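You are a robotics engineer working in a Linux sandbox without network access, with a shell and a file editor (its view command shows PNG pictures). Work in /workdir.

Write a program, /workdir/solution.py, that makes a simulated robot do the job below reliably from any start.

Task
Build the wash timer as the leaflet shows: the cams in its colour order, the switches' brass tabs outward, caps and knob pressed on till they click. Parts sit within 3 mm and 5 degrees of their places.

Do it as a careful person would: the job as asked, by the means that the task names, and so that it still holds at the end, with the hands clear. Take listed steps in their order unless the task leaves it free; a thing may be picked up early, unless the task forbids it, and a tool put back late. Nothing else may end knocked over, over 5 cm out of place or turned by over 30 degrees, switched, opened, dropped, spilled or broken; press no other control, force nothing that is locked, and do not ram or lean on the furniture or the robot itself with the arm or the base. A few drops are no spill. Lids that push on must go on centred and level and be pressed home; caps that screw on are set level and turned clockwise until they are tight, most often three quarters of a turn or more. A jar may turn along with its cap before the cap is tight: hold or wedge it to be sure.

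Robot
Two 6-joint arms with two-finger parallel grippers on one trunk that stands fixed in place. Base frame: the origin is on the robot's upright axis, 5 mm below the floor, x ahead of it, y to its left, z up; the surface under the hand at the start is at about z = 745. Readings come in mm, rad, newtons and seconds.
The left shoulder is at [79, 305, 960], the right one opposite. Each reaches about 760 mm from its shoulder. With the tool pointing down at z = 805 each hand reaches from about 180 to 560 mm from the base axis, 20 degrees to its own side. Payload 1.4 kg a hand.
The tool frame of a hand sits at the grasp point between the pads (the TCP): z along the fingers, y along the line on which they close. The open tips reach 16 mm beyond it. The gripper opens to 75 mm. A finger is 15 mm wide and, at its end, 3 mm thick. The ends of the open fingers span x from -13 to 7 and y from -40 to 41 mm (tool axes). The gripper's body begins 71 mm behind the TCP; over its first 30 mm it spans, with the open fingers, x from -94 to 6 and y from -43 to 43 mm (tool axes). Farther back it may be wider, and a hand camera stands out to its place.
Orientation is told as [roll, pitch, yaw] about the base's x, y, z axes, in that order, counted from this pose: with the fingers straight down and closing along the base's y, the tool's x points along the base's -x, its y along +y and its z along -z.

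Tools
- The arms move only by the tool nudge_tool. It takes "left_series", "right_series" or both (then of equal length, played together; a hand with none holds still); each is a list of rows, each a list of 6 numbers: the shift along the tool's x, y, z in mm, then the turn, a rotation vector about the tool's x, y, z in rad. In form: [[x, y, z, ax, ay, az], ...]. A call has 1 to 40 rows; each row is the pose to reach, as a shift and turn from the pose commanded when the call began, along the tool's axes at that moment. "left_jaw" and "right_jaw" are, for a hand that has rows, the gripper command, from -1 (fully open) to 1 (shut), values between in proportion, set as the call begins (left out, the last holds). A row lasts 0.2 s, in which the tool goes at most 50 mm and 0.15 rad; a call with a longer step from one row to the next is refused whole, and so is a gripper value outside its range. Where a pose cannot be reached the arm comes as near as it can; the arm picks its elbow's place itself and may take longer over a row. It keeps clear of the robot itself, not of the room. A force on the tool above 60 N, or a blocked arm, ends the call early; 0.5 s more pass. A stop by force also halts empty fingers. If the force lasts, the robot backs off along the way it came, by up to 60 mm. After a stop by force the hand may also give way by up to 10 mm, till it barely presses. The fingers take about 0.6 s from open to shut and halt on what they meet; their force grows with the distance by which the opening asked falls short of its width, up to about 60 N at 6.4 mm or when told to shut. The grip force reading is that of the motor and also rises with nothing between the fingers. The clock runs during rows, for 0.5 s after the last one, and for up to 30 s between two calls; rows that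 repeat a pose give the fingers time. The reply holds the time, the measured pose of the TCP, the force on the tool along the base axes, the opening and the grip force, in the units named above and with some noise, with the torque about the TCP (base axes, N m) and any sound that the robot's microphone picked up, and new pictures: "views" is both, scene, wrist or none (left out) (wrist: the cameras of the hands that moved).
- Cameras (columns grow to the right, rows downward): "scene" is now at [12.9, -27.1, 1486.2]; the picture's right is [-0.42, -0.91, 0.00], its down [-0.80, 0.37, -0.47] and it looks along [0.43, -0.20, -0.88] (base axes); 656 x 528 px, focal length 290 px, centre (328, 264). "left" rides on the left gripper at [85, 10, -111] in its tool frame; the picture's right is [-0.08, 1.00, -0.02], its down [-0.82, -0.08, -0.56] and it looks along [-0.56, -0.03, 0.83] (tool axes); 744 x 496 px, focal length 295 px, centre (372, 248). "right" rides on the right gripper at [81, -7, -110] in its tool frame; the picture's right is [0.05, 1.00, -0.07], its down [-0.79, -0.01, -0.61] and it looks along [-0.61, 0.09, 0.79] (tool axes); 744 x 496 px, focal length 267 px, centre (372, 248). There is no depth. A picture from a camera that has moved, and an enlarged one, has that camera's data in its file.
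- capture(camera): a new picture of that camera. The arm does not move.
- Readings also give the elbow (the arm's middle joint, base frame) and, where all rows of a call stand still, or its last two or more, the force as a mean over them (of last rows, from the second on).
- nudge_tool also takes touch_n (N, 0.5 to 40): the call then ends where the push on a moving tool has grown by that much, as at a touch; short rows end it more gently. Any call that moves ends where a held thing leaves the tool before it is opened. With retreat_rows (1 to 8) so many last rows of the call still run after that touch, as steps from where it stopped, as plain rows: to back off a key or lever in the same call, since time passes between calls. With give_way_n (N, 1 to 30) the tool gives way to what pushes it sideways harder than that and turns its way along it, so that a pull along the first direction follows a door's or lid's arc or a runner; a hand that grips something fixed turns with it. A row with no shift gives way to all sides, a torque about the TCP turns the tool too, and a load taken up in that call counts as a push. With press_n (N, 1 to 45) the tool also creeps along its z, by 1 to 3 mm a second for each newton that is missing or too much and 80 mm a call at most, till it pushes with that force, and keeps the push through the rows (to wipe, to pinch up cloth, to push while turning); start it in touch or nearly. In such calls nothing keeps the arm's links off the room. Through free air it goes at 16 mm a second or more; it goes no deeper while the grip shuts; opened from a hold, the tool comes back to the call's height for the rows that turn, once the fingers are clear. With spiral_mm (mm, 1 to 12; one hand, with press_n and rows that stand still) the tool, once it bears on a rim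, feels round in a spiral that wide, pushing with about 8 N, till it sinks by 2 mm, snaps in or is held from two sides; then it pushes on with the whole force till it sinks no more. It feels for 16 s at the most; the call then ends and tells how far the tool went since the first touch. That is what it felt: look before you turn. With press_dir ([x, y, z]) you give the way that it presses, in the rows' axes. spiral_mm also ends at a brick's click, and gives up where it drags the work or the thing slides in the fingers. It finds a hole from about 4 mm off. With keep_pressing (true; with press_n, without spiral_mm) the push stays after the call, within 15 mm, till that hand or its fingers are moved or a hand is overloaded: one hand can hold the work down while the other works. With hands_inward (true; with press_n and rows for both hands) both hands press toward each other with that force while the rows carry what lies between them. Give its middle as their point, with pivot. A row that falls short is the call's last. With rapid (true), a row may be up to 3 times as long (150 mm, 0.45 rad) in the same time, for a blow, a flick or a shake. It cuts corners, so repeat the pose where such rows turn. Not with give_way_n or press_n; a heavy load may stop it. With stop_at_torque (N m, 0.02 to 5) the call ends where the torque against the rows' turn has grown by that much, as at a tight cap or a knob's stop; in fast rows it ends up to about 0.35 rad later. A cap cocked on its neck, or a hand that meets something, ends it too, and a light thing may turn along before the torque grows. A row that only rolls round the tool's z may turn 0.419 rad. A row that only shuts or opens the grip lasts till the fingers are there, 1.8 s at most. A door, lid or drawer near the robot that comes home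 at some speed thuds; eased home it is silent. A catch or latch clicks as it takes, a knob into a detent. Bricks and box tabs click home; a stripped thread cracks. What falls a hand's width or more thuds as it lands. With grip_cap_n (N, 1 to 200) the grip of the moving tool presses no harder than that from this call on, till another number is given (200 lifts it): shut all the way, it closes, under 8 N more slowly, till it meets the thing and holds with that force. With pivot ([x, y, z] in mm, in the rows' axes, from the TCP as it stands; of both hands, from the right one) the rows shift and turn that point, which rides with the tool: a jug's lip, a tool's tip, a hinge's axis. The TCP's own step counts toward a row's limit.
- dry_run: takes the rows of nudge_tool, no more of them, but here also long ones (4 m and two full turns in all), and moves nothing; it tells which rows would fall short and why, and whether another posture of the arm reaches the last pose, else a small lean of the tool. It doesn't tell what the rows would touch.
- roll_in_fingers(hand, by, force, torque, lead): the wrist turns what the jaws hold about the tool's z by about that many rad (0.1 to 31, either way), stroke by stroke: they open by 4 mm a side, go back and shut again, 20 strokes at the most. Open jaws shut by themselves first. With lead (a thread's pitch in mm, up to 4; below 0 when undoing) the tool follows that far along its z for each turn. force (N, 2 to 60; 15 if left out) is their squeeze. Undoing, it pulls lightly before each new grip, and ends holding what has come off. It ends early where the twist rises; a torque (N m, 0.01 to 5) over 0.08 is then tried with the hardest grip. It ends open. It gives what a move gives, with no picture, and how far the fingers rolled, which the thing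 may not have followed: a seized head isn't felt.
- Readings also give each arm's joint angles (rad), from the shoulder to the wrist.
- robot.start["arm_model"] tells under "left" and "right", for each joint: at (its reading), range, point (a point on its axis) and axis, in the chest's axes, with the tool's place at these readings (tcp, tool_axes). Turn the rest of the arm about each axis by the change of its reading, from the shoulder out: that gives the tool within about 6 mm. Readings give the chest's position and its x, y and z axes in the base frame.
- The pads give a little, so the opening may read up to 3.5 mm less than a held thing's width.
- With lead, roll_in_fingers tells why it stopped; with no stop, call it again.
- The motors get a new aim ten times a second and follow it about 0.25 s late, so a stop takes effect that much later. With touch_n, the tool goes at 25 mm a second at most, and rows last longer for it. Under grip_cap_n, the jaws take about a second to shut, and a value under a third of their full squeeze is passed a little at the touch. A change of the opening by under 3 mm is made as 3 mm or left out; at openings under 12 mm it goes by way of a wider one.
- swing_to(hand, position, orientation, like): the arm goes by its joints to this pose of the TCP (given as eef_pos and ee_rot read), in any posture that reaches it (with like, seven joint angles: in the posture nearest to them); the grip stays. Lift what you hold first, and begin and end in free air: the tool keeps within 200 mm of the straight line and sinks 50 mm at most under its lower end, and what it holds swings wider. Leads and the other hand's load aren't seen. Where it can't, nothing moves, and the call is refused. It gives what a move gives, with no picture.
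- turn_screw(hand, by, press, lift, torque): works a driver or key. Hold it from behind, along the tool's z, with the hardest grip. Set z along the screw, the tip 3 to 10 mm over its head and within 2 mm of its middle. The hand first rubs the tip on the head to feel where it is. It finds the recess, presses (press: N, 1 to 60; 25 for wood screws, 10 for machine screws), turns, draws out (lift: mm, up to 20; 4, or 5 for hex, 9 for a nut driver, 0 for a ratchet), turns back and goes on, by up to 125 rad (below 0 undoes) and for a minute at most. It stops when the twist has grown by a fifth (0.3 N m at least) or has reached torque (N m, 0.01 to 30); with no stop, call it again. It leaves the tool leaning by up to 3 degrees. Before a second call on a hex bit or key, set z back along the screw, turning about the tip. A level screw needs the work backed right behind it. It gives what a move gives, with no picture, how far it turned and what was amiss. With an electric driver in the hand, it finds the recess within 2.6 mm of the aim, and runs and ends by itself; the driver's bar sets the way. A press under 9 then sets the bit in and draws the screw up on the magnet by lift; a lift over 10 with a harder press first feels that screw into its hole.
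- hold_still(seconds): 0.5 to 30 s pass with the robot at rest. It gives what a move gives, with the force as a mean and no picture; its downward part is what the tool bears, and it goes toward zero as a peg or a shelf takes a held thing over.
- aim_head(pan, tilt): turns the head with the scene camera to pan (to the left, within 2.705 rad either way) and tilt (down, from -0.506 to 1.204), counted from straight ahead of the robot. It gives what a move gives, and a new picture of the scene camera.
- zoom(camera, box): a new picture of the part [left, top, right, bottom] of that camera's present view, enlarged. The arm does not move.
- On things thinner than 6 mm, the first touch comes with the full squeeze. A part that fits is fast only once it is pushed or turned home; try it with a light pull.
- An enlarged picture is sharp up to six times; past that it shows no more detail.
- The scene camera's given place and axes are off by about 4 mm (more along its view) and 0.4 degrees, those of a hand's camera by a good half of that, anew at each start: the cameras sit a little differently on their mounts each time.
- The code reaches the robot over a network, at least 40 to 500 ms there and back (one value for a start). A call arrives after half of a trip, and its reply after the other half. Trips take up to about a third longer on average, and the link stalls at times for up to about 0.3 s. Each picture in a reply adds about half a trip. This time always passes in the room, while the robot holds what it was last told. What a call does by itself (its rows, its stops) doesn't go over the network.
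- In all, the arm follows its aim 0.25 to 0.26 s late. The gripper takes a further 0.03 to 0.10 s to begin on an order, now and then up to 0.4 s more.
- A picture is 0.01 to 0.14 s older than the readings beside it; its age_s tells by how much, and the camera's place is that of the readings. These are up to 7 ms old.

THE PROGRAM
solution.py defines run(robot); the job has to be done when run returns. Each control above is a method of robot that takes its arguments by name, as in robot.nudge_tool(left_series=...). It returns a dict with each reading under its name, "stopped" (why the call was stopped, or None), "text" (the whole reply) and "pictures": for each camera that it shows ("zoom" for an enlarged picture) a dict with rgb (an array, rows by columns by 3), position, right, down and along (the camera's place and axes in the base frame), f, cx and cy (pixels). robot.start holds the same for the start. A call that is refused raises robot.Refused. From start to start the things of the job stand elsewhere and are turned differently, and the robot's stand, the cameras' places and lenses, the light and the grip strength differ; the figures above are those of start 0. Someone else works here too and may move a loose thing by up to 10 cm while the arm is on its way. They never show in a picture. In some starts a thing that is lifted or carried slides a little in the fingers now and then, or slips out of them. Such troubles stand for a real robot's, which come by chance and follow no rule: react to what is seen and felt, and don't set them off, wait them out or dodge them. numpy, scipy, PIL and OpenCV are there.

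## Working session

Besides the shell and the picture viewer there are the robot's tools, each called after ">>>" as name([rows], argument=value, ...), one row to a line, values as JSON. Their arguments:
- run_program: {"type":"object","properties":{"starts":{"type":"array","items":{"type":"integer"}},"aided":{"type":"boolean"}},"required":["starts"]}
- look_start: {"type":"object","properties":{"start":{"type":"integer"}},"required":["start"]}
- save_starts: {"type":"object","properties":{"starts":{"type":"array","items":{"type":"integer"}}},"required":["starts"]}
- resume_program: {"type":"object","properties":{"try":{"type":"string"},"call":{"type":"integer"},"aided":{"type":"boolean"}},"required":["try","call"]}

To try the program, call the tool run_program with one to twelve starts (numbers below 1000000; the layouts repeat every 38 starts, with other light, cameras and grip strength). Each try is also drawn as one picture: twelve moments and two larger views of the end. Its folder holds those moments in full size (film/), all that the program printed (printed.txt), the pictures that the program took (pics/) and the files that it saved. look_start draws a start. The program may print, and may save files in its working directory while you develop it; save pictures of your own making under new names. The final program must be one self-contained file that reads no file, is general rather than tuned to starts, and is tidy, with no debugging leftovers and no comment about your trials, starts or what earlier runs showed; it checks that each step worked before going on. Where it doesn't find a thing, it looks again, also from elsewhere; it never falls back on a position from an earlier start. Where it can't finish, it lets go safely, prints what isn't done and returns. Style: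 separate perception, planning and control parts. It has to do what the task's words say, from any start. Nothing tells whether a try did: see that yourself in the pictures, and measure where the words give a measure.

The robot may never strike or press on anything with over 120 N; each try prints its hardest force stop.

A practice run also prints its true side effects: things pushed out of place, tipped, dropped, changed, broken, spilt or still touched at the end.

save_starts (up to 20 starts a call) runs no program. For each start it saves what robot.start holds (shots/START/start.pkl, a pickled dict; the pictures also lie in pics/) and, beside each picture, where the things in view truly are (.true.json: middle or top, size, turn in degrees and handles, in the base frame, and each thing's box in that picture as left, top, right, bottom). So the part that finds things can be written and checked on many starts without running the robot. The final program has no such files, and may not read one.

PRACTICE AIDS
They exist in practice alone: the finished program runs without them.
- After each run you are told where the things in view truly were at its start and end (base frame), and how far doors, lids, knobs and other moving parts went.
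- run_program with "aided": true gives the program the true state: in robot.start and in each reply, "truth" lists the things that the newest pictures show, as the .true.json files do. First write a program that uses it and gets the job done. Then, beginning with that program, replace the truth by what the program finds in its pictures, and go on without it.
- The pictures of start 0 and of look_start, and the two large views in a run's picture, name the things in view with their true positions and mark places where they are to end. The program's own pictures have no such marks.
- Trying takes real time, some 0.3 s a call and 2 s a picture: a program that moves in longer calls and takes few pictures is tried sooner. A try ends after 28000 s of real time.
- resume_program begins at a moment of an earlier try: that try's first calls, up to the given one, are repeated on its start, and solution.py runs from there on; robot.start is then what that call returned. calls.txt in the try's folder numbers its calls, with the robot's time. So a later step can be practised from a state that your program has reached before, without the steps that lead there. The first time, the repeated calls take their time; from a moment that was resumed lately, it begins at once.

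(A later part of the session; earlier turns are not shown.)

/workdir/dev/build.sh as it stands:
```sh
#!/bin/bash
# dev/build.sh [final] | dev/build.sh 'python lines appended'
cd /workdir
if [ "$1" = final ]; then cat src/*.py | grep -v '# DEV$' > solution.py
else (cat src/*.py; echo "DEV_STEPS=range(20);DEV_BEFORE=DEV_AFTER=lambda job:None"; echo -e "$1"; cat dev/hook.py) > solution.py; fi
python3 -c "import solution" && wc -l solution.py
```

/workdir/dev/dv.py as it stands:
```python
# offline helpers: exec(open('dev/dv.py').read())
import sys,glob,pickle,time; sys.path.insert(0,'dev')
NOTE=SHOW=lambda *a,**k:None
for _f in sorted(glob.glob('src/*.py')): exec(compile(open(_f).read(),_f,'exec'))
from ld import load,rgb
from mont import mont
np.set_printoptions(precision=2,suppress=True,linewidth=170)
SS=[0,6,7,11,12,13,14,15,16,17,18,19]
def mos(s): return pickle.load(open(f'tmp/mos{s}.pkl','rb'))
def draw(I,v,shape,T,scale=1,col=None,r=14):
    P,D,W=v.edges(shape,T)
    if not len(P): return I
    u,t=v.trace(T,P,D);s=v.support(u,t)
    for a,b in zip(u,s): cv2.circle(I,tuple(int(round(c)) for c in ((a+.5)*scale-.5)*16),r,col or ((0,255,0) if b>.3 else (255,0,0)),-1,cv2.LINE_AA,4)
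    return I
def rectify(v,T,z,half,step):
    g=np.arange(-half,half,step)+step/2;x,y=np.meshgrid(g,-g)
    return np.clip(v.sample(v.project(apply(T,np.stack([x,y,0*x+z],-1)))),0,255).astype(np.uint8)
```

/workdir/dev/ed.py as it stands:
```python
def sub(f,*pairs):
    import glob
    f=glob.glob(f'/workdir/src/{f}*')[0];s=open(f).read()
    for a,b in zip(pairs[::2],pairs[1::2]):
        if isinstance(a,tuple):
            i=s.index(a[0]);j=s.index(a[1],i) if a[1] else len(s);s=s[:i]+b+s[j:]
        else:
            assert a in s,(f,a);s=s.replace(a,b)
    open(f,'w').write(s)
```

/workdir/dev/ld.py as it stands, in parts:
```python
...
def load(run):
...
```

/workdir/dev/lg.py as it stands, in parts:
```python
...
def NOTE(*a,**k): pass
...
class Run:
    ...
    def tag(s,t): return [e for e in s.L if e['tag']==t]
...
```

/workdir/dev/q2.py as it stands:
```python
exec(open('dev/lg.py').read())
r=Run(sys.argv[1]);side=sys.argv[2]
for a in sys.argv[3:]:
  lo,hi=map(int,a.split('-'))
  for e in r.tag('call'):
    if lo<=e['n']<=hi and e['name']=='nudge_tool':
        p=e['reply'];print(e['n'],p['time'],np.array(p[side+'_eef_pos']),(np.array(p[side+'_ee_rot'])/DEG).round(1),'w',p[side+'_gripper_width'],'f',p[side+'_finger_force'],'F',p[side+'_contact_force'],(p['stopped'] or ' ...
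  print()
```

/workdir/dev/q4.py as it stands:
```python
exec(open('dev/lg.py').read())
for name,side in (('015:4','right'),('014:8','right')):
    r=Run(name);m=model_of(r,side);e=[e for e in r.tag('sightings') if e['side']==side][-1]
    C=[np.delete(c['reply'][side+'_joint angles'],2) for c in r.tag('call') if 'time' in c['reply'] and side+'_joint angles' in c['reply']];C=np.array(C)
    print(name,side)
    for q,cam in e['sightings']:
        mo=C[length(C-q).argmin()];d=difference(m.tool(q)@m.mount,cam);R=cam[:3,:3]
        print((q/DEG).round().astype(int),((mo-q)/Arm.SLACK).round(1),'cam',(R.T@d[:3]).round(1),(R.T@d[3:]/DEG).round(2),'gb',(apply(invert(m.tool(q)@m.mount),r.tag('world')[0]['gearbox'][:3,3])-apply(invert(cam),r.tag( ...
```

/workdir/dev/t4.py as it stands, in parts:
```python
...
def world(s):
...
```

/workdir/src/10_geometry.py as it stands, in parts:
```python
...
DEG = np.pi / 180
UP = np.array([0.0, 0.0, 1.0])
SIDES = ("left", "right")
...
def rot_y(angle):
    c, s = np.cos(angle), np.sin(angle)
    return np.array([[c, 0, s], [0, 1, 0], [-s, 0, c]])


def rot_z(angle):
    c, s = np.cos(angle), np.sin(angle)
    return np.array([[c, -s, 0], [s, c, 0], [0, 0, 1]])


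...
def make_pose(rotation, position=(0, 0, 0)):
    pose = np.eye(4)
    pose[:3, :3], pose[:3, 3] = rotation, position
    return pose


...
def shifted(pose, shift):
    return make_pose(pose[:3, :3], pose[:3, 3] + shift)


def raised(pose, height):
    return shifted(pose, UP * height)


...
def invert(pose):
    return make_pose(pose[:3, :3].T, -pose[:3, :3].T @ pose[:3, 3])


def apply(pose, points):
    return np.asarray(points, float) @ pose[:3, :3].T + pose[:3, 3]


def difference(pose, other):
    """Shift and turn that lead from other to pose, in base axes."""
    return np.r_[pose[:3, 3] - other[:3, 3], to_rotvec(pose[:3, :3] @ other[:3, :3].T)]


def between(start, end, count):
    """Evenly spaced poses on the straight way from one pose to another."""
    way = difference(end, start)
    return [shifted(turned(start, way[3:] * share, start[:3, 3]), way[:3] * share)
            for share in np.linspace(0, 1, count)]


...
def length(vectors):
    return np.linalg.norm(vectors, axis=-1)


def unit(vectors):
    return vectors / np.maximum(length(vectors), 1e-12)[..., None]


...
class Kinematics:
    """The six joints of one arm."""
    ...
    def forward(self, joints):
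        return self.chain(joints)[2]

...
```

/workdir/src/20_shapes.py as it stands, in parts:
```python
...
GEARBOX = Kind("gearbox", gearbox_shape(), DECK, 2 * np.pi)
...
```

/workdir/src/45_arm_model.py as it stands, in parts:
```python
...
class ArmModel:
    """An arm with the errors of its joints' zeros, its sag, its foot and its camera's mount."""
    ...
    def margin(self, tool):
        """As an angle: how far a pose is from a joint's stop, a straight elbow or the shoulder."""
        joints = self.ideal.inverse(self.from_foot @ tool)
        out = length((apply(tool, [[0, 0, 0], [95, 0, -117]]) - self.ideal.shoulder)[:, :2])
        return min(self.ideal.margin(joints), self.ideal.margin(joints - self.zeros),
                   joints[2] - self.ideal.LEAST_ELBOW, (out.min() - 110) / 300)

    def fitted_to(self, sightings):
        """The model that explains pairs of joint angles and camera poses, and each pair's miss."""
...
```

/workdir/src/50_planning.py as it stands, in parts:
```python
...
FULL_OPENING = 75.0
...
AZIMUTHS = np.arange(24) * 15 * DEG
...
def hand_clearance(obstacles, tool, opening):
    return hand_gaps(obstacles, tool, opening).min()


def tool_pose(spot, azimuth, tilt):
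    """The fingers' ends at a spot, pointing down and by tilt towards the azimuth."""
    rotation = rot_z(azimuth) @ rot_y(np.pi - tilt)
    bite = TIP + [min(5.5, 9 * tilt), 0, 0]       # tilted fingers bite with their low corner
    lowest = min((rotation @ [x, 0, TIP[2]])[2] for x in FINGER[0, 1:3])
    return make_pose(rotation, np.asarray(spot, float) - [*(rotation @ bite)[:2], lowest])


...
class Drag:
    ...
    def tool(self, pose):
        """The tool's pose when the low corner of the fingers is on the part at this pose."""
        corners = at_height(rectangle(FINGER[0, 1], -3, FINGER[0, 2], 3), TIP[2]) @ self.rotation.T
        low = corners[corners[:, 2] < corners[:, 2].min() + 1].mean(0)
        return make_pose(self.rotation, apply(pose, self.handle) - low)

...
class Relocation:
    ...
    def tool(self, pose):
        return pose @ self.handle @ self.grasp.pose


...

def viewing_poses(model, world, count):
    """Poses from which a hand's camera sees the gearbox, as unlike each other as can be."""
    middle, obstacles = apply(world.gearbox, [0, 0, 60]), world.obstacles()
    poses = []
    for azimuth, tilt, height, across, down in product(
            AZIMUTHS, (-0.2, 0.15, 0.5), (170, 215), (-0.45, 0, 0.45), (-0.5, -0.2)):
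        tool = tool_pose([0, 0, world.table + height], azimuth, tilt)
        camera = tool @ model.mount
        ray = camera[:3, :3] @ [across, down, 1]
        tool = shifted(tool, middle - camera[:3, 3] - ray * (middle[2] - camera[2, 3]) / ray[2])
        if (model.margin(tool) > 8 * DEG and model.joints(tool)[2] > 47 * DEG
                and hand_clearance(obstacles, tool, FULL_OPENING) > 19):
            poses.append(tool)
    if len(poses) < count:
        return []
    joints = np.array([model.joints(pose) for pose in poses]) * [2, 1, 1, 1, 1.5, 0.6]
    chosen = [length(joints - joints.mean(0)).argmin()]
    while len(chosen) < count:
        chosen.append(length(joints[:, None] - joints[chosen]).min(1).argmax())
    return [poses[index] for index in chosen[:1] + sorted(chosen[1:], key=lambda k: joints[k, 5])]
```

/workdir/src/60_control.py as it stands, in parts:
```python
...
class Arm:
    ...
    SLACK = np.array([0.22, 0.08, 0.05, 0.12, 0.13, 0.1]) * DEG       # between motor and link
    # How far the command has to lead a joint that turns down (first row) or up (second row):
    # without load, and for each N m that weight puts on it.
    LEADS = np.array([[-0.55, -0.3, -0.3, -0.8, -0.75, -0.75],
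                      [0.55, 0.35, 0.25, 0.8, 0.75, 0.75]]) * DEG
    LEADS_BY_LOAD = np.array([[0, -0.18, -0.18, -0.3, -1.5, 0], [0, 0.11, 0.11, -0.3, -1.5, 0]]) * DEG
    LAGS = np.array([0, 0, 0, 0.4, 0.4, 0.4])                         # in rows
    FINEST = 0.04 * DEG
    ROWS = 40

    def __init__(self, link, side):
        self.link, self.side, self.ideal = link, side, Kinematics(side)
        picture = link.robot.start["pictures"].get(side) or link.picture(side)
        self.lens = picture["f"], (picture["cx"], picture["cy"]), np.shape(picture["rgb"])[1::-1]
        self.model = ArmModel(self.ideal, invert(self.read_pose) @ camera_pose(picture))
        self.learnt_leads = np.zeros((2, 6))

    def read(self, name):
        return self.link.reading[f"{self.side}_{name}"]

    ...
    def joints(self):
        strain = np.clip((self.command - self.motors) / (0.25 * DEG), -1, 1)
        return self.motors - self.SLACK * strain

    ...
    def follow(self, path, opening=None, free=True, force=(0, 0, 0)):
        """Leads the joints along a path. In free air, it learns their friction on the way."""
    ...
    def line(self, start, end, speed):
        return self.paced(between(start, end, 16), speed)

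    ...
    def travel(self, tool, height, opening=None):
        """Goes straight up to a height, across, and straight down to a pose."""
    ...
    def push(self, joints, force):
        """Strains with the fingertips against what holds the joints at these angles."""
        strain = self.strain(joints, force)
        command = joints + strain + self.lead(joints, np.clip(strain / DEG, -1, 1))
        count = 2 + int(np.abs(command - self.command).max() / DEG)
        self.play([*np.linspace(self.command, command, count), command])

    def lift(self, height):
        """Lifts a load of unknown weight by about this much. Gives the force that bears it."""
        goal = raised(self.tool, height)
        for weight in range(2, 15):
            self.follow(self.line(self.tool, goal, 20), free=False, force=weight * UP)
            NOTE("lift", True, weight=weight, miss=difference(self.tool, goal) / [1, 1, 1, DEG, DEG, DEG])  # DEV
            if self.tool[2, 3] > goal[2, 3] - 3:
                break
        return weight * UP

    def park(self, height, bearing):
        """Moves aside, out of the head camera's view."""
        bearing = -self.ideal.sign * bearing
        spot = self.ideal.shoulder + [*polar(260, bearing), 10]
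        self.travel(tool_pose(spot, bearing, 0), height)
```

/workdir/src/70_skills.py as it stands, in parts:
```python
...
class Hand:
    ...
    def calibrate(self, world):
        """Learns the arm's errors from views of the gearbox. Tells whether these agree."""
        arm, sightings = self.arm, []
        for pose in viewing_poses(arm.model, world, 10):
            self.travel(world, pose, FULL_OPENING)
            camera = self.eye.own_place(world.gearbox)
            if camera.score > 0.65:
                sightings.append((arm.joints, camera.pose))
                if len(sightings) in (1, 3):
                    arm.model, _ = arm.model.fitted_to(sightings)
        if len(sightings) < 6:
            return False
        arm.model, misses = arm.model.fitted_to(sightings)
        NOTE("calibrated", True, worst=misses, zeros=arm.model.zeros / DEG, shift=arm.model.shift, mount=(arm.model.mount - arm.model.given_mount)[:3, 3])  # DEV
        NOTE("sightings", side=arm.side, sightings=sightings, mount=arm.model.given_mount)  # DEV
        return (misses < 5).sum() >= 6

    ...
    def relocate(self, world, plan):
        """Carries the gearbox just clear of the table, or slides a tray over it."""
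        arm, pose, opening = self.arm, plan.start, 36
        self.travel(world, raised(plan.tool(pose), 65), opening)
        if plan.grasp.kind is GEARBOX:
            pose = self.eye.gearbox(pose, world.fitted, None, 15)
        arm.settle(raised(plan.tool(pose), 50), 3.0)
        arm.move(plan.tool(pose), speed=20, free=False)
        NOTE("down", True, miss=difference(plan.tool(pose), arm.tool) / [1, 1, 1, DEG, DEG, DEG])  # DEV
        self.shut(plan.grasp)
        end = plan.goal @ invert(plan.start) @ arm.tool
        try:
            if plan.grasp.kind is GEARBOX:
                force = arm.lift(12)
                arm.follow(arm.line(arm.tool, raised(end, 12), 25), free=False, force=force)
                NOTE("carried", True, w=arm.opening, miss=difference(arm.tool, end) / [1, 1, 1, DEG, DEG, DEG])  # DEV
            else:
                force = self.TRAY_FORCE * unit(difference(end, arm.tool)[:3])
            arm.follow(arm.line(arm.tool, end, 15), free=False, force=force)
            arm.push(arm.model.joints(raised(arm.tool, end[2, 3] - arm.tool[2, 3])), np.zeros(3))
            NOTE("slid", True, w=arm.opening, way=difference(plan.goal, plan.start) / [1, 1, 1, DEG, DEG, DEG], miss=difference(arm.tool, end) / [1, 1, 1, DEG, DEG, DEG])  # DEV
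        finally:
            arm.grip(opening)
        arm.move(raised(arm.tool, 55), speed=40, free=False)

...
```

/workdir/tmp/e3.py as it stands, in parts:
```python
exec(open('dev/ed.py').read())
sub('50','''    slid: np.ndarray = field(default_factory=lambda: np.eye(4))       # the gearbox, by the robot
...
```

>>> run_program(starts=[4,5,10])

```text
start 4: the program ran to its end; ended at 65 s after 37 calls; force stops 0; side effects: none; picture: runs/016_start4/film.png
truly, at the start (base frame, mm): timer gearbox middle [520.0, -23.0, 800.0], turned -62.0 degrees; ratchet wheel middle [566.0, 187.0, 746.0], turned -176.0 degrees; red cam middle [606.0, 274.0, 746.0], turned 32.0 degrees; switch block middle [383.0, -274.0, 746.0], turned -44.0 degrees; white cam middle [679.0, 181.0, 746.0], turned -31.0 degrees; switch block middle [305.0, -229.0, 742.0], turned 3.0 degrees; blue cam middle [713.0, 302.0, 746.0], turned -149.0 degrees; switch block middle [352.0, -384.0, 746.0], turned -45.0 degrees; yellow cam middle [508.0, 205.0, 746.0], turned 90.0 degrees; switch block middle [466.0, -287.0, 746.0], turned -115.0 degrees; green cam middle [423.0, 271.0, 742.0], turned -94.0 degrees; switch block middle [433.0, -332.0, 746.0], turned -153.0 degrees; orange cam middle [575.0, 369.0, 746.0], turned -54.0 degrees; switch block middle [422.0, -408.0, 746.0], turned -156.0 degrees; pillar middle [445.0, -204.0, 771.0], turned -159.0 degrees; bridge plate middle [565.0, -318.0, 746.0], turned 77.0 degrees
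truly, at the end (base frame, mm): timer gearbox middle [520.0, -23.0, 800.0], turned -62.0 degrees; ratchet wheel middle [566.0, 187.0, 746.0], turned -176.0 degrees; red cam middle [606.0, 274.0, 746.0], turned 32.0 degrees; switch block middle [383.0, -274.0, 746.0], turned -44.0 degrees; white cam middle [679.0, 181.0, 746.0], turned -31.0 degrees; switch block middle [305.0, -229.0, 742.0], turned 3.0 degrees; blue cam middle [713.0, 302.0, 746.0], turned -149.0 degrees; switch block middle [352.0, -384.0, 746.0], turned -45.0 degrees; yellow cam middle [508.0, 205.0, 746.0], turned 90.0 degrees; switch block middle [466.0, -287.0, 746.0], turned -115.0 degrees; green cam middle [423.0, 271.0, 742.0], turned -94.0 degrees; switch block middle [433.0, -332.0, 746.0], turned -153.0 degrees; orange cam middle [575.0, 369.0, 746.0], turned -54.0 degrees; switch block middle [422.0, -408.0, 746.0], turned -156.0 degrees; pillar middle [532.0, -208.0, 771.0], turned 140.0 degrees; pillar middle [445.0, -204.0, 771.0], turned -159.0 degrees
", line 2461, in run
    try: _run(_Proxy(robot))
         ~~~~^^^^^^^^^^^^^^^
  File "solution.py", line 2418, in run
    job.build()
    ~~~~~~~~~^^
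  File "solution.py", line 2405, in build
    self.calibrate(side)
    ~~~~~~~~~~~~~~^^^^^^
  File "solution.py", line 2323, in calibrate
    agreed = self.call_on(side).calibrate(self.world)
  File "solution.py", line 1985, in calibrate
    NOTE("calibrated", True, worst=misses, zeros=arm.model.zeros / DEG, shift=arm.model.shift, mount=(arm.model.mount - arm.model.given_mount)[:3, 3])  # DEV
                                                                              ^^^^^^^^^^^^^^^
AttributeError: 'ArmModel' object has no attribute 'shift'

calls [37, 23] wall 70 cpu 14 sim 64.6

start 5: the program ran to its end; ended at 63 s after 37 calls; force stops 0; side effects: none; picture: runs/016_start5/film.png
truly, at the start (base frame, mm): timer gearbox middle [538.0, -38.0, 804.0], turned -77.0 degrees; ratchet wheel middle [398.0, 250.0, 750.0], turned -55.0 degrees; red cam middle [306.0, 230.0, 746.0], turned -32.0 degrees; switch block middle [506.0, -300.0, 750.0], turned 108.0 degrees; white cam middle [395.0, 376.0, 746.0], turned -147.0 degrees; switch block middle [545.0, -359.0, 750.0], turned -29.0 degrees; blue cam middle [544.0, 327.0, 750.0], turned -9.0 degrees; switch block middle [442.0, -416.0, 746.0], turned 177.0 degrees; yellow cam middle [406.0, 154.0, 750.0], turned -174.0 degrees; switch block middle [433.0, -336.0, 746.0], turned 159.0 degrees; green cam middle [476.0, 235.0, 750.0], turned 124.0 degrees; switch block middle [682.0, -368.0, 750.0], turned -177.0 degrees; orange cam middle [473.0, 150.0, 750.0], turned 37.0 degrees; switch block middle [579.0, -281.0, 750.0], turned 163.0 degrees; pillar middle [626.0, -238.0, 775.0], turned -50.0 degrees; pillar middle [577.0, -225.0, 775.0], turned -111.0 degrees
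truly, at the end (base frame, mm): timer gearbox middle [538.0, -38.0, 804.0], turned -77.0 degrees; ratchet wheel middle [398.0, 250.0, 750.0], turned -55.0 degrees; red cam middle [306.0, 230.0, 746.0], turned -32.0 degrees; switch block middle [506.0, -300.0, 750.0], turned 108.0 degrees; white cam middle [395.0, 376.0, 746.0], turned -147.0 degrees; switch block middle [545.0, -359.0, 750.0], turned -29.0 degrees; blue cam middle [544.0, 327.0, 750.0], turned -9.0 degrees; switch block middle [442.0, -416.0, 746.0], turned 177.0 degrees; yellow cam middle [406.0, 154.0, 750.0], turned -174.0 degrees; switch block middle [433.0, -336.0, 746.0], turned 159.0 degrees; green cam middle [476.0, 235.0, 750.0], turned 124.0 degrees; switch block middle [682.0, -368.0, 750.0], turned -177.0 degrees; orange cam middle [473.0, 150.0, 750.0], turned 37.0 degrees; switch block middle [579.0, -281.0, 750.0], turned 163.0 degrees; pillar middle [626.0, -238.0, 775.0], turned -50.0 degrees; pillar middle [577.0, -225.0, 775.0], turned -111.0 degrees
", line 2461, in run
    try: _run(_Proxy(robot))
         ~~~~^^^^^^^^^^^^^^^
  File "solution.py", line 2418, in run
    job.build()
    ~~~~~~~~~^^
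  File "solution.py", line 2405, in build
    self.calibrate(side)
    ~~~~~~~~~~~~~~^^^^^^
  File "solution.py", line 2323, in calibrate
    agreed = self.call_on(side).calibrate(self.world)
  File "solution.py", line 1985, in calibrate
    NOTE("calibrated", True, worst=misses, zeros=arm.model.zeros / DEG, shift=arm.model.shift, mount=(arm.model.mount - arm.model.given_mount)[:3, 3])  # DEV
                                                                              ^^^^^^^^^^^^^^^
AttributeError: 'ArmModel' object has no attribute 'shift'

calls [37, 23] wall 70 cpu 14 sim 62.9

start 10: the program ran to its end; ended at 72 s after 37 calls; force stops 0; side effects: none; picture: runs/016_start10/film.png
truly, at the start (base frame, mm): timer gearbox middle [454.0, -30.0, 798.0], turned 44.0 degrees; ratchet wheel middle [440.0, 326.0, 744.0], turned 139.0 degrees; red cam middle [574.0, 260.0, 744.0], turned 51.0 degrees; switch block middle [441.0, -315.0, 740.0], turned 98.0 degrees; white cam middle [439.0, 392.0, 740.0], turned 48.0 degrees; switch block middle [539.0, -304.0, 744.0], turned -168.0 degrees; blue cam middle [505.0, 237.0, 744.0], turned -171.0 degrees; switch block middle [574.0, -429.0, 744.0], turned -30.0 degrees; yellow cam middle [500.0, 163.0, 744.0], turned -4.0 degrees; switch block middle [589.0, -294.0, 744.0], turned -79.0 degrees; green cam middle [270.0, 299.0, 740.0], turned -138.0 degrees; switch block middle [607.0, -354.0, 744.0], turned 120.0 degrees; orange cam middle [320.0, 171.0, 740.0], turned 17.0 degrees; switch block middle [458.0, -379.0, 740.0], turned -169.0 degrees; pillar middle [608.0, -214.0, 769.0], turned 7.0 degrees; pillar middle [565.0, -259.0, 769.0], turned 171.0 degrees
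truly, at the end (base frame, mm): timer gearbox middle [454.0, -30.0, 798.0], turned 44.0 degrees; ratchet wheel middle [440.0, 326.0, 744.0], turned 139.0 degrees; red cam middle [574.0, 260.0, 744.0], turned 51.0 degrees; switch block middle [441.0, -315.0, 740.0], turned 98.0 degrees; white cam middle [439.0, 392.0, 740.0], turned 48.0 degrees; switch block middle [539.0, -304.0, 744.0], turned -168.0 degrees; blue cam middle [505.0, 237.0, 744.0], turned -171.0 degrees; switch block middle [574.0, -429.0, 744.0], turned -30.0 degrees; yellow cam middle [500.0, 163.0, 744.0], turned -4.0 degrees; switch block middle [589.0, -294.0, 744.0], turned -79.0 degrees; green cam middle [270.0, 299.0, 740.0], turned -138.0 degrees; switch block middle [607.0, -354.0, 744.0], turned 120.0 degrees; orange cam middle [320.0, 171.0, 740.0], turned 17.0 degrees; switch block middle [458.0, -379.0, 740.0], turned -169.0 degrees; pillar middle [608.0, -214.0, 769.0], turned 7.0 degrees; pillar middle [565.0, -259.0, 769.0], turned 171.0 degrees
", line 2461, in run
    try: _run(_Proxy(robot))
         ~~~~^^^^^^^^^^^^^^^
  File "solution.py", line 2418, in run
    job.build()
    ~~~~~~~~~^^
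  File "solution.py", line 2405, in build
    self.calibrate(side)
    ~~~~~~~~~~~~~~^^^^^^
  File "solution.py", line 2323, in calibrate
    agreed = self.call_on(side).calibrate(self.world)
  File "solution.py", line 1985, in calibrate
    NOTE("calibrated", True, worst=misses, zeros=arm.model.zeros / DEG, shift=arm.model.shift, mount=(arm.model.mount - arm.model.given_mount)[:3, 3])  # DEV
                                                                              ^^^^^^^^^^^^^^^
AttributeError: 'ArmModel' object has no attribute 'shift'

calls [37, 23] wall 74 cpu 14 sim 71.8
```

```bash
cd /workdir && for s in 4 5 10; do echo == $s; grep -E "slid|move |TEXT|trouble|lift|carried|calibrated" runs/016_start$s/notes.txt | cut -c1-150 | head -22; done
```

```text
== 4
== 5
== 10
```

```bash
cd /workdir && sed -i 's/, shift=arm.model.shift//' src/70_skills.py && grep -n "\.shift\b" src/*.py; dev/build.sh 'DEV_STEPS=[0]'
```

```text
2465 solution.py
```

>>> run_program(starts=[4,5])

```text
start 4: the program ran to its end; ended at 306 s after 168 calls; force stops 0; side effects: none; picture: runs/017_start4/film.png
truly, at the start (base frame, mm): timer gearbox middle [520.0, -23.0, 800.0], turned -62.0 degrees; ratchet wheel middle [566.0, 187.0, 746.0], turned -176.0 degrees; red cam middle [606.0, 274.0, 746.0], turned 32.0 degrees; switch block middle [383.0, -274.0, 746.0], turned -44.0 degrees; white cam middle [679.0, 181.0, 746.0], turned -31.0 degrees; switch block middle [305.0, -229.0, 742.0], turned 3.0 degrees; blue cam middle [713.0, 302.0, 746.0], turned -149.0 degrees; switch block middle [352.0, -384.0, 746.0], turned -45.0 degrees; yellow cam middle [508.0, 205.0, 746.0], turned 90.0 degrees; switch block middle [466.0, -287.0, 746.0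], turned -115.0 degrees; green cam middle [423.0, 271.0, 742.0], turned -94.0 degrees; switch block middle [433.0, -332.0, 746.0], turned -153.0 degrees; orange cam middle [575.0, 369.0, 746.0], turned -54.0 degrees; switch block middle [422.0, -408.0, 746.0], turned -156.0 degrees; pillar middle [445.0, -204.0, 771.0], turned -159.0 degrees; bridge plate middle [565.0, -318.0, 746.0], turned 77.0 degrees
truly, at the end (base frame, mm): timer gearbox middle [438.0, 6.0, 800.0], turned -84.0 degrees; ratchet wheel middle [438.0, 6.0, 780.0], turned -84.0 degrees; red cam middle [606.0, 274.0, 746.0], turned 32.0 degrees; switch block middle [383.0, -274.0, 746.0], turned -44.0 degrees; white cam middle [679.0, 181.0, 746.0], turned -31.0 degrees; switch block middle [305.0, -229.0, 742.0], turned 3.0 degrees; blue cam middle [713.0, 302.0, 746.0], turned -149.0 degrees; switch block middle [352.0, -384.0, 746.0], turned -45.0 degrees; yellow cam middle [508.0, 205.0, 746.0], turned 90.0 degrees; switch block middle [466.0, -287.0, 746.0], turned -115.0 degrees; green cam middle [423.0, 271.0, 742.0], turned -94.0 degrees; switch block middle [433.0, -332.0, 746.0], turned -153.0 degrees; orange cam middle [575.0, 369.0, 746.0], turned -54.0 degrees; switch block middle [422.0, -408.0, 746.0], turned -156.0 degrees; pillar middle [532.0, -208.0, 771.0], turned 140.0 degrees; pillar middle [445.0, -204.0, 771.0], turned -159.0 degrees
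The wash timer is built.
calls [168, 83] wall 334 cpu 56 sim 303.5

start 5: the program ran to its end; ended at 274 s after 156 calls; force stops 0; side effects: none; picture: runs/017_start5/film.png
truly, at the start (base frame, mm): timer gearbox middle [538.0, -38.0, 804.0], turned -77.0 degrees; ratchet wheel middle [398.0, 250.0, 750.0], turned -55.0 degrees; red cam middle [306.0, 230.0, 746.0], turned -32.0 degrees; switch block middle [506.0, -300.0, 750.0], turned 108.0 degrees; white cam middle [395.0, 376.0, 746.0], turned -147.0 degrees; switch block middle [545.0, -359.0, 750.0], turned -29.0 degrees; blue cam middle [544.0, 327.0, 750.0], turned -9.0 degrees; switch block middle [442.0, -416.0, 746.0], turned 177.0 degrees; yellow cam middle [406.0, 154.0, 750.0], turned -174.0 degrees; switch block middle [433.0, -336.0, 746.0], turned 159.0 degrees; green cam middle [476.0, 235.0, 750.0], turned 124.0 degrees; switch block middle [682.0, -368.0, 750.0], turned -177.0 degrees; orange cam middle [473.0, 150.0, 750.0], turned 37.0 degrees; switch block middle [579.0, -281.0, 750.0], turned 163.0 degrees; pillar middle [626.0, -238.0, 775.0], turned -50.0 degrees; pillar middle [577.0, -225.0, 775.0], turned -111.0 degrees
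truly, at the end (base frame, mm): timer gearbox middle [483.0, -54.0, 804.0], turned -65.0 degrees; ratchet wheel middle [483.0, -54.0, 784.0], turned -65.0 degrees; red cam middle [306.0, 230.0, 746.0], turned -32.0 degrees; switch block middle [506.0, -300.0, 750.0], turned 108.0 degrees; white cam middle [395.0, 376.0, 746.0], turned -147.0 degrees; switch block middle [545.0, -359.0, 750.0], turned -29.0 degrees; blue cam middle [544.0, 327.0, 750.0], turned -9.0 degrees; switch block middle [442.0, -416.0, 746.0], turned 177.0 degrees; yellow cam middle [406.0, 154.0, 750.0], turned -174.0 degrees; switch block middle [433.0, -336.0, 746.0], turned 159.0 degrees; green cam middle [476.0, 235.0, 750.0], turned 124.0 degrees; switch block middle [682.0, -368.0, 750.0], turned -177.0 degrees; orange cam middle [473.0, 150.0, 750.0], turned 37.0 degrees; switch block middle [579.0, -281.0, 750.0], turned 163.0 degrees; pillar middle [626.0, -238.0, 775.0], turned -50.0 degrees; pillar middle [577.0, -225.0, 775.0], turned -111.0 degrees
The wash timer is built.
calls [156, 82] wall 295 cpu 48 sim 272.4
```

```bash
cd /workdir && for s in 4 5; do echo == $s; grep -E "slid|move |TEXT|trouble|lift|carried|calibrated" runs/017_start$s/notes.txt | cut -c1-150 | head -22; done
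```

```text
== 4
37 calibrated worst=[2.46 1.41 0.45 0.82 1.49 1.19 1.54 1.04 1.41] zeros=[-0.80 0.49 -0.47 0.01 -3.35 3.11] mount=[-2.45 1.58 1.58]
60 calibrated worst=[0.83 1.31 1.39 19.3 1.29 16.1 1.11 0.93 1.34 2.18] zeros=[0.01 -0.21 -0.13 -3.93 1.03 -1.18] mount=[-2.05 1.01 -6.76]
63 move kind=SLIDE side=right cost=1.79 tilt=26.00 stop=False
72 lift weight=2 miss=[0.64 0.65 -11.2 0.26 0.04 -0.01]
73 lift weight=3 miss=[0.67 1.59 -10.3 0.39 -0.15 0.05]
74 lift weight=4 miss=[-1.08 1.40 -9.94 0.06 0.18 0.12]
75 lift weight=5 miss=[-4.49 -0.46 -10.2 -0.39 1.21 -0.03]
76 lift weight=6 miss=[-4.60 -0.53 -10.2 -0.36 1.16 -0.02]
77 lift weight=7 miss=[-4.61 -0.06 -9.67 -0.16 1.11 -0.08]
78 lift weight=8 miss=[-4.51 0.01 -9.66 -0.19 1.16 -0.08]
79 lift weight=9 miss=[-4.14 0.45 -9.08 -0.09 1.10 -0.06]
80 lift weight=10 miss=[-4.14 0.45 -9.08 -0.09 1.10 -0.06]
81 lift weight=11 miss=[-3.59 -0.48 -9.07 -0.08 1.10 -0.18]
82 lift weight=12 miss=[-4.84 -1.81 -8.22 -0.33 1.48 -0.23]
83 lift weight=13 miss=[-2.22 -0.62 -5.69 -0.03 1.06 -0.04]
84 lift weight=14 miss=[-2.93 -0.25 -4.74 0.06 0.91 0.04]
85 carried w=9.60 miss=[3.04 0.79 3.26 0.08 0.27 -0.48]
87 slid w=9.80 way=[-84.6 30.8 0.00 0.00 0.00 -22.9] miss=[2.76 -0.45 1.17 -0.31 -0.18 -0.26]
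104 slid miss=[2.61 -1.71 0.00 0.00 0.00 0.63]
104 move kind=ratchet wheel side=left cost=2.57 tilt=18.00 stop=True
106 move kind=ratchet wheel side=left cost=2.57 tilt=18.00 stop=True
125 move kind=ratchet wheel side=left cost=0.34 tilt=10.00 stop=False
== 5
37 calibrated worst=[3.64 1.35 3.37 2.99 2.26 2.03 1.08 1.63 0.65 0.53] zeros=[0.14 0.15 0.41 -0.34 0.74 -1.48] mount=[-4.91 3.24 0.58]
60 calibrated worst=[0.99 0.97 0.87 0.84 0.98 0.92 1.04 1.08 1.44 0.60] zeros=[-0.48 -0.21 -0.05 3.50 -0.79 5.32] mount=[-3.95 0.67 1.40]
63 move kind=SLIDE side=right cost=1.12 tilt=18.00 stop=False
70 lift weight=2 miss=[-3.91 -4.09 -8.91 -1.05 0.98 0.09]
71 lift weight=3 miss=[-4.35 -3.54 -7.66 -0.96 1.06 0.12]
72 lift weight=4 miss=[-6.04 -4.07 -8.09 -1.22 1.31 0.16]
73 lift weight=5 miss=[-4.45 -1.36 -1.27 -0.79 0.90 0.09]
74 carried w=9.80 miss=[20.5 10.4 8.66 1.41 -4.55 0.38]
76 slid w=9.80 way=[-84.6 -30.8 0.00 0.00 0.00 0.00] miss=[24.1 10.2 4.12 2.11 -5.64 0.16]
93 slid miss=[29.8 15.0 0.00 0.00 0.00 12.3]
93 move kind=ratchet wheel side=left cost=2.39 tilt=10.00 stop=True
111 move kind=ratchet wheel side=right cost=0.36 tilt=10.00 stop=False
```

```bash
cd /workdir && python3 dev/q2.py 017:4 right 70-73 82-89; python3 dev/q2.py 017:5 right 68-78; sed -i "s/(('015:4','right'),('014:8','right'))/(('017:4','right'),)/" dev/q4.py && python3 dev/q4.py | cut -c1-120; grep "own pic" runs/017_start4/notes.txt | awk '{print $4,$6}' | tr '\n' ' '
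```

```text
70 151.0 [513.5 -31.8 835.3] [ -0.5 -22.4  -2.7] w 36.0 f 0.0 F [0.0, 1.2, 3.4] 
71 152.2 [513.8 -32.  835.8] [ -0.7 -22.6  -2.6] w 9.8 f 56.5 F [-0.9, 0.5, 0.4] 
72 153.8 [514.4 -32.1 837.1] [ -0.7 -22.6  -2.7] w 9.8 f 56.9 F [-4.4, -2.0, -11.2] 
73 155.4 [513.2 -30.2 837.2] [ -0.7 -22.7  -2.4] w 9.6 f 56.3 F [0.3, -0.6, -10.7] 

82 170.1 [509.4 -34.9 840.2] [ -1.3 -21.2  -2.6] w 9.6 f 56.6 F [-5.5, -4.4, -18.8] 
83 171.7 [512.1 -33.6 843. ] [ -1.  -21.7  -2.6] w 9.6 f 57.4 F [-5.9, -3.5, -20.0] 
84 173.2 [510.1 -32.2 842.8] [ -0.9 -21.7  -2.3] w 9.6 f 57.0 F [8.0, 4.4, -16.6] 
85 179.6 [433.3   0.2 841.2] [ -2.8 -23.6 -25.3] w 9.6 f 57.4 F [11.5, 9.4, -16.8] 
86 181.0 [433.1   0.2 840.3] [ -2.5 -24.  -25.1] w 9.6 f 57.0 F [12.6, 11.9, -12.7] 
87 183.5 [433.5  -2.4 838.5] [ -3.  -24.  -25.1] w 9.8 f 57.2 F [1.7, 2.9, -1.0] 
88 184.7 [433.5  -2.2 838.5] [ -3.  -24.1 -25. ] w 35.8 f 0.0 F [-1.2, -1.0, -0.5] 
89 187.3 [435.7  -3.7 896.1] [ -2.8 -24.1 -25.3] w 35.8 f 0.1 F [-1.6, 0.2, -3.5] 

68 140.3 [535.5 -33.5 841.6] [ -2.4 -20.7  33.8] w 36.0 f 0.1 F [-2.6, -2.0, 2.2] 
69 141.5 [534.6 -31.6 843. ] [ -2.1 -20.8  33.9] w 9.8 f 55.4 F [-13.5, -7.5, 0.3] 
70 143.0 [529.7 -34.5 846.1] [ -2.1 -19.4  34. ] w 9.8 f 54.8 F [-7.9, -4.6, -7.9] 
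71 144.6 [530.3 -34.4 846.7] [ -2.  -19.4  33.9] w 9.8 f 54.9 F [7.1, 4.0, -5.4] 
72 146.2 [528.6 -34.5 846.6] [ -2.  -19.2  34. ] w 9.8 f 55.0 F [-6.5, -3.4, -8.6] 
73 147.7 [531.3 -33.9 853.7] [ -2.  -19.7  33.7] w 9.8 f 54.9 F [-18.8, -10.1, -17.3] 
74 152.3 [467.3 -50.6 851. ] [ -3.1 -24.9  34.8] w 9.8 f 54.9 F [13.7, 8.1, -8.5] 
75 155.3 [470.3 -51.5 849.4] [ -2.9 -25.9  34.4] w 9.8 f 55.0 F [12.3, 9.3, -7.0] 
76 157.4 [472.2 -50.3 846.6] [ -3.2 -26.5  34.7] w 9.8 f 55.5 F [2.0, 1.2, -3.3] 
77 158.6 [473.  -50.6 846.7] [ -3.2 -26.6  34.6] w 35.7 f 0.1 F [-0.1, 0.8, -0.8] 
78 161.2 [475.7 -49.1 904.1] [ -3.4 -27.7  34.7] w 35.7 f 0.0 F [-0.4, 0.8, -4.1] 

017:4 right
[31 19 86 46 89  1] [ 0.7  1.  -1.  -1.   1.   1. ] cam [ 0.   0.2 -0.1] [ 0.09 -0.04 -0.07] gb [0.4 0.2 0.4]
[ -5   8  99  80  61 -95] [-1. -1.  1.  1. -1. -1.] cam [ 0.3  0.2 -0.6] [-0.02 -0.1   0.17] gb [0.1 0.3 0.9]
[ 40  36  63  85  99 -94] [ 1.  1. -1.  1.  1.  1.] cam [-0.6 -0.8  0.5] [-0.04  0.06  0.04] gb [ 0.2  0.7 -0.7]
[ -1  57  33  79  65 -57] [-1.  1. -1. -1. -1.  1.] cam [10.1  3.5 -2.1] [-0.18  0.29 -0.44] gb [-11.1  -3.5   2.4]
[  2  16 100  42  76 -24] [ 0.9 -1.   1.  -1.   1.   1. ] cam [-0.5 -0.7 -0.1] [0.07 0.01 0.15] gb [0.  0.7 0.3]
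[19 56 33 86 93 35] [ 1.  1. -1.  1.  1.  1.] cam [ 1.5 -2.8 -9.2] [-0.24  0.15 -0.11] gb [-1.8  2.   8.8]
[ 37  -4 122  48 110  49] [ 1. -1.  1. -1.  1.  1.] cam [ 0.7  0.4 -0.2] [ 0.02 -0.1   0.1 ] gb [-0.2 -0.5 -0.1]
[ 58  48  50  70 112  57] [ 1.  1. -1.  1.  1.  1.] cam [ 0.5 -0.3  0.4] [ 0.05 -0.04  0.02] gb [-0.3  0.7 -0.2]
[ 65  -2 109  80 117  97] [ 1. -1.  1.  1.  1.  1.] cam [0.1 0.9 0.6] [ 0.01 -0.12  0.04] gb [ 0.7 -1.  -1. ]
[ 31  27  76  79  78 108] [-1.  1. -1. -1. -1.  1.] cam [-1.6 -0.2  0.3] [ 0.08  0.23 -0.06] gb [0.3 0.8 0.4]
14 0.55) 15 0.93) 16 0.89) 17 0.87) 18 0.86) 19 0.91) 20 0.87) 21 0.91) 22 0.91) 23 0.92) 26 0.81) 27 0.84) 28 0.90) 29 0.88) 30 0.87) 31 0.88) 32 0.90) 33 0.88) 34 0.89) 35 0.94) 
```

```bash
cd /workdir && cat > dev/q9.py <<'EOF'
exec(open('dev/lg.py').read())
for name in sys.argv[1:]:
  r=Run(name)
  for s in SIDES:
    k=Kinematics(s);A=[]
    for c in r.tag('call'):
        p=c['reply']
        if 'left_eef_pos' in p:
            q=np.delete(p[s+'_joint angles'],2);T=make_pose(Rotation.from_euler('xyz',p[s+'_ee_rot']).as_matrix()@rot_y(np.pi),p[s+'_eef_pos'])
            d=difference(T,k.forward(q));A.append((q[2]/DEG,*(rot_z(-k.sign*q[0])@d[:3]),length(d[3:])/DEG))
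    A=np.array(A);print(name,s,*['%d:%s'%(hi,B[np.abs(B[:,1]).argmax(),1:].round(1)) for lo,hi in((0,35),(35,40),(40,50),(50,70),(70,180)) if len(B:=A[(A[:,0]>=lo)&(A[:,0]<hi)])])
EOF
python3 dev/q9.py 017:4 014:8 014:12 014:10 014:9
```

```text
017:4 left 35:[ 0.3 -0.3  0.6  0.1] 40:[0.  0.2 0.3 0.1] 50:[ 0.3 -0.3  0.4  0.1] 70:[0.4 0.  0.2 0.1] 180:[ 0.3 -0.2  0.3  0.1]
017:4 right 35:[-0.2  0.  -0.3  0.1] 50:[-0.3 -0.5 -0.6  0.2] 70:[-0.6 -0.4 -0.7  0.1] 180:[ 0.4  0.1 -0.2  0.2]
014:8 left 50:[ 0.2 -0.6 -0.5  0.1] 70:[ 0.  -0.4  0.1  0.1] 180:[-0.7 -0.2 -0.8  0.1]
014:8 right 35:[ 0.3 -0.   0.5  0.1] 40:[0.1 0.1 0.3 0.1] 180:[ 0.4 -0.   0.2  0.1]
014:12 left 35:[-0.4  0.2 -0.7  0.2] 40:[ 0.4 -0.4  0.3  0.2] 50:[-0.7  0.2 -0.3  0.2] 70:[ 0.6 -0.2  0.5  0.1] 180:[-0.8  0.1 -0.5  0.2]
014:12 right 35:[-0.1  0.4 -0.3  0.1] 40:[ 0.3 -0.   0.3  0.1] 50:[-0.5  0.1  0.1  0.1] 70:[-0.5 -0.1 -0.4  0.1] 180:[ 0.7 -0.1  0.3  0.1]
014:10 left 35:[-0.5 -0.1 -0.1  0.1] 40:[ 0.4 -0.4  0.5  0.1] 50:[-0.5  0.4 -0.3  0.2] 70:[0.6 0.2 0.  0.1] 180:[-0.8 -0.2 -0.6  0.2]
014:10 right 35:[ 0.4 -0.  -0.7  0.1] 40:[ 0.3 -0.4  0.3  0.1] 50:[0.5 0.2 1.  0.2] 70:[ 0.6 -0.2  0.5  0.1] 180:[-0.7  0.2 -0.4  0.1]
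014:9 left 35:[ 0.4  0.4 -0.6  0.1] 40:[-0.   0.2 -0.3  0. ] 50:[0.1 0.  0.8 0.1] 70:[-0.7  0.1  0.   0.1] 180:[0.8 0.3 0.3 0.2]
014:9 right 35:[0.5 0.4 0.4 0.1] 40:[-0.3 -0.5 -0.4  0.1] 50:[-0.5  0.3  0.1  0.1] 70:[-0.7 -0.6 -0.3  0.1] 180:[-0.8  0.3 -0.3  0.2]
```

```bash
cd /workdir && cat > dev/q10.py <<'EOF'
exec(open('dev/lg.py').read())
D=[d[:3]+([(q,c) for q,s,c in d[3]],) for d in pickle.load(open('tmp/sight.pkl','rb'))]
for n in ('017:4','017:5'):
    D+=[(n,e['side'],e['mount'],e['sightings']) for e in Run(n).tag('sightings')]
O=[]
for name,side,mount,S in D:
    k=Kinematics(side);m,_=ArmModel(k,mount).fitted_to([(q,c) for q,c in S if q[2]>45*DEG])
    for q,c in S:
        if q[2]<42*DEG:
            d=difference(c@invert(m.mount),m.tool(q));R=rot_z(-k.sign*q[0])
            O.append((m.zeros[3],'%s %s q3 %d true-model %s %s z4 %.1f'%(name,side[0],q[2]/DEG,(R@d[:3]).round(1),(R@d[3:]/DEG).round(1),m.zeros[3]/DEG)))
for o in sorted(O): print(o[1])
EOF
python3 dev/q10.py
```

```text
014:4 r q3 30 true-model [ 1.5 -8.6 -3.2] [ 0.6  0.5 -0.3] z4 -4.7
014:4 r q3 30 true-model [ 7.7 -8.7 -6.6] [ 0.1  0.6 -0.5] z4 -4.7
017:4 r q3 33 true-model [ 6.1 -6.1 -5.4] [ 0.2  0.4 -0.2] z4 -4.0
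017:4 r q3 33 true-model [ 9.5 -4.5 -6.7] [-0.   0.6 -0.5] z4 -4.0
014:11 r q3 34 true-model [ 0.2  0.2 -0.7] [-0.2  0.4  0.2] z4 -3.5
014:11 r q3 34 true-model [-1.6 -1.   1.7] [-0. -0. -0.] z4 -3.5
014:8 r q3 32 true-model [ 1.4 -9.6 -4.1] [ 0.4  0.6 -0.7] z4 -3.2
014:8 r q3 38 true-model [-0.8 -2.6 -2. ] [-0.2  0.1 -0.3] z4 -3.2
014:3 l q3 35 true-model [-0.6 -0.2  0. ] [ 0.1 -0.1  0.1] z4 -2.2
014:6 l q3 36 true-model [-0.6  0.6  0.3] [-0.1  0.3  0.1] z4 -1.1
014:6 l q3 38 true-model [-0.9  0.8  0.1] [0.  0.1 0.1] z4 -1.1
014:6 l q3 39 true-model [1.1 0.2 1.4] [0.2 0.4 0.1] z4 -1.1
017:4 l q3 40 true-model [-1.1  0.4  0. ] [-0.1 -0.   0. ] z4 -0.0
014:12 r q3 36 true-model [ 0.8 -0.3  0.9] [-0.1 -0.1 -0.1] z4 0.0
014:11 l q3 34 true-model [-0.  -0.4  0.1] [ 0. -0.  0.] z4 1.4
013:19 l q3 37 true-model [-0.2  0.4 -1.1] [0.2 0.1 0.2] z4 2.1
013:19 l q3 41 true-model [-1.2  1.4 -0.5] [0.  0.1 0.4] z4 2.1
013:14 l q3 41 true-model [-0.3 -0.2  0.9] [-0.1  0.1 -0. ] z4 2.5
```

```bash
cd /workdir
cat > tmp/e4.py <<'EOF'
exec(open('dev/ed.py').read())
sub('60',('    def lift(self, height):','    def park('),'''    def carry(self, end, height):
        """Takes a heavy load to a pose, feeling for the force that keeps it about this high."""
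        weight, count = 3.0, 3 + int(length(difference(end, self.tool)[:3]) / 30)
        for pose in [self.tool] * 6 + between(self.tool, end, count):
            self.follow(self.line(self.tool, raised(pose, height), 25), free=False, force=weight * UP)
            NOTE("lift", True, weight=weight, miss=difference(self.tool, pose) / [1, 1, 1, DEG, DEG, DEG])  # DEV
            weight = np.clip(weight + 0.12 * (pose[2, 3] + height - self.tool[2, 3]), 0, self.PAYLOAD)
        self.follow(self.line(self.tool, end, 15), free=False, force=weight * UP)
        self.push(self.model.joints(end), np.zeros(3))

''','    ROWS = 40\n','    ROWS, PAYLOAD = 40, 13.7\n')
sub('70',('        try:\n            if plan.grasp.kind is GEARBOX:\n                force','        finally:'),'''        try:
            if plan.grasp.kind is GEARBOX:
                arm.carry(end, 16)
            else:
                pull = self.TRAY_FORCE * unit(difference(end, arm.tool)[:3])
                arm.follow(arm.line(arm.tool, end, 25), free=False, force=pull)
            NOTE("slid", True, w=arm.opening, way=difference(plan.goal, plan.start) / [1, 1, 1, DEG, DEG, DEG], miss=difference(arm.tool, end) / [1, 1, 1, DEG, DEG, DEG])  # DEV
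''','''        for pose in viewing_poses(arm.model, world, 10):
            self.travel(world, pose, FULL_OPENING)''','''        for joints in viewing_postures(arm.model, world, 10):
            self.travel(world, arm.model.tool(joints), FULL_OPENING)''')
sub('50',('def viewing_poses',None),'''def viewing_postures(model, world, count):
    """Joint angles at which a hand's camera sees the gearbox, as unlike each other as can be."""
    middle, obstacles = apply(world.gearbox, [0, 0, 60]), world.obstacles()
    postures = []
    for azimuth, tilt, height, across, down in product(
            AZIMUTHS, (-0.2, 0.15, 0.5), (175, 215), (-0.45, 0, 0.45), (-0.5, -0.2)):
        tool = tool_pose([0, 0, world.table + height], azimuth, tilt)
        camera = tool @ model.mount
        ray = camera[:3, :3] @ [across, down, 1]
        tool = shifted(tool, middle - camera[:3, 3] - ray * (middle[2] - camera[2, 3]) / ray[2])
        if model.margin(tool) > 8 * DEG and hand_clearance(obstacles, tool, FULL_OPENING) > 19:
            postures.append(model.joints(tool))
    postures = [joints for joints in postures if joints[2] > 48 * DEG]
    if len(postures) < count:
        return []
    spread = np.array(postures) * [2, 1, 1, 1, 1.5, 0.6]
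    chosen = [length(spread - spread.mean(0)).argmin()]
    while len(chosen) < count:
        chosen.append(length(spread[:, None] - spread[chosen]).min(1).argmax())
    return [postures[k] for k in chosen[:1] + sorted(chosen[1:], key=lambda k: spread[k, 5])]
''')
EOF
python3 tmp/e4.py && dev/build.sh && export OMP_NUM_THREADS=1 OPENBLAS_NUM_THREADS=1 && (timeout 570 python3 dev/t4.py $(seq 200 209) $(seq 300 309) > tmp/a.txt 2>&1 & timeout 570 python3 dev/t4.py $(seq 210 219) $(seq 310 319) > tmp/b.txt 2>&1; wait; cat tmp/a.txt tmp/b.txt | awk '{s=$1" "$2;for(i=3;i<=NF;i++) if($i~/XXX|LOOP|!|Error/) s=s" "$i; printf "%s; ", s}')
```

```text
2462 solution.py
Traceback (most; File "/workdir/dev/t4.py",; if s>=100:; ~~~~~~~~^^^^^^^^^^^^^^^^^^^^^^^^^^^^^^^^^^^^^^^^^^^^^^^^^^^^^^^^^^^^^^ ; File "src/45_arm_model.py",; self.zeros, self.sag,; ~~~~~~~^~~~~~~~~~~~~~ ; ValueError: operands; Traceback (most; File "/workdir/dev/t4.py",; if s>=100:; ~~~~~~~~^^^^^^^^^^^^^^^^^^^^^^^^^^^^^^^^^^^^^^^^^^^^^^^^^^^^^^^^^^^^^^ ; File "src/45_arm_model.py",; self.zeros, self.sag,; ~~~~~~~^~~~~~~~~~~~~~ ; ValueError: operands; 
```

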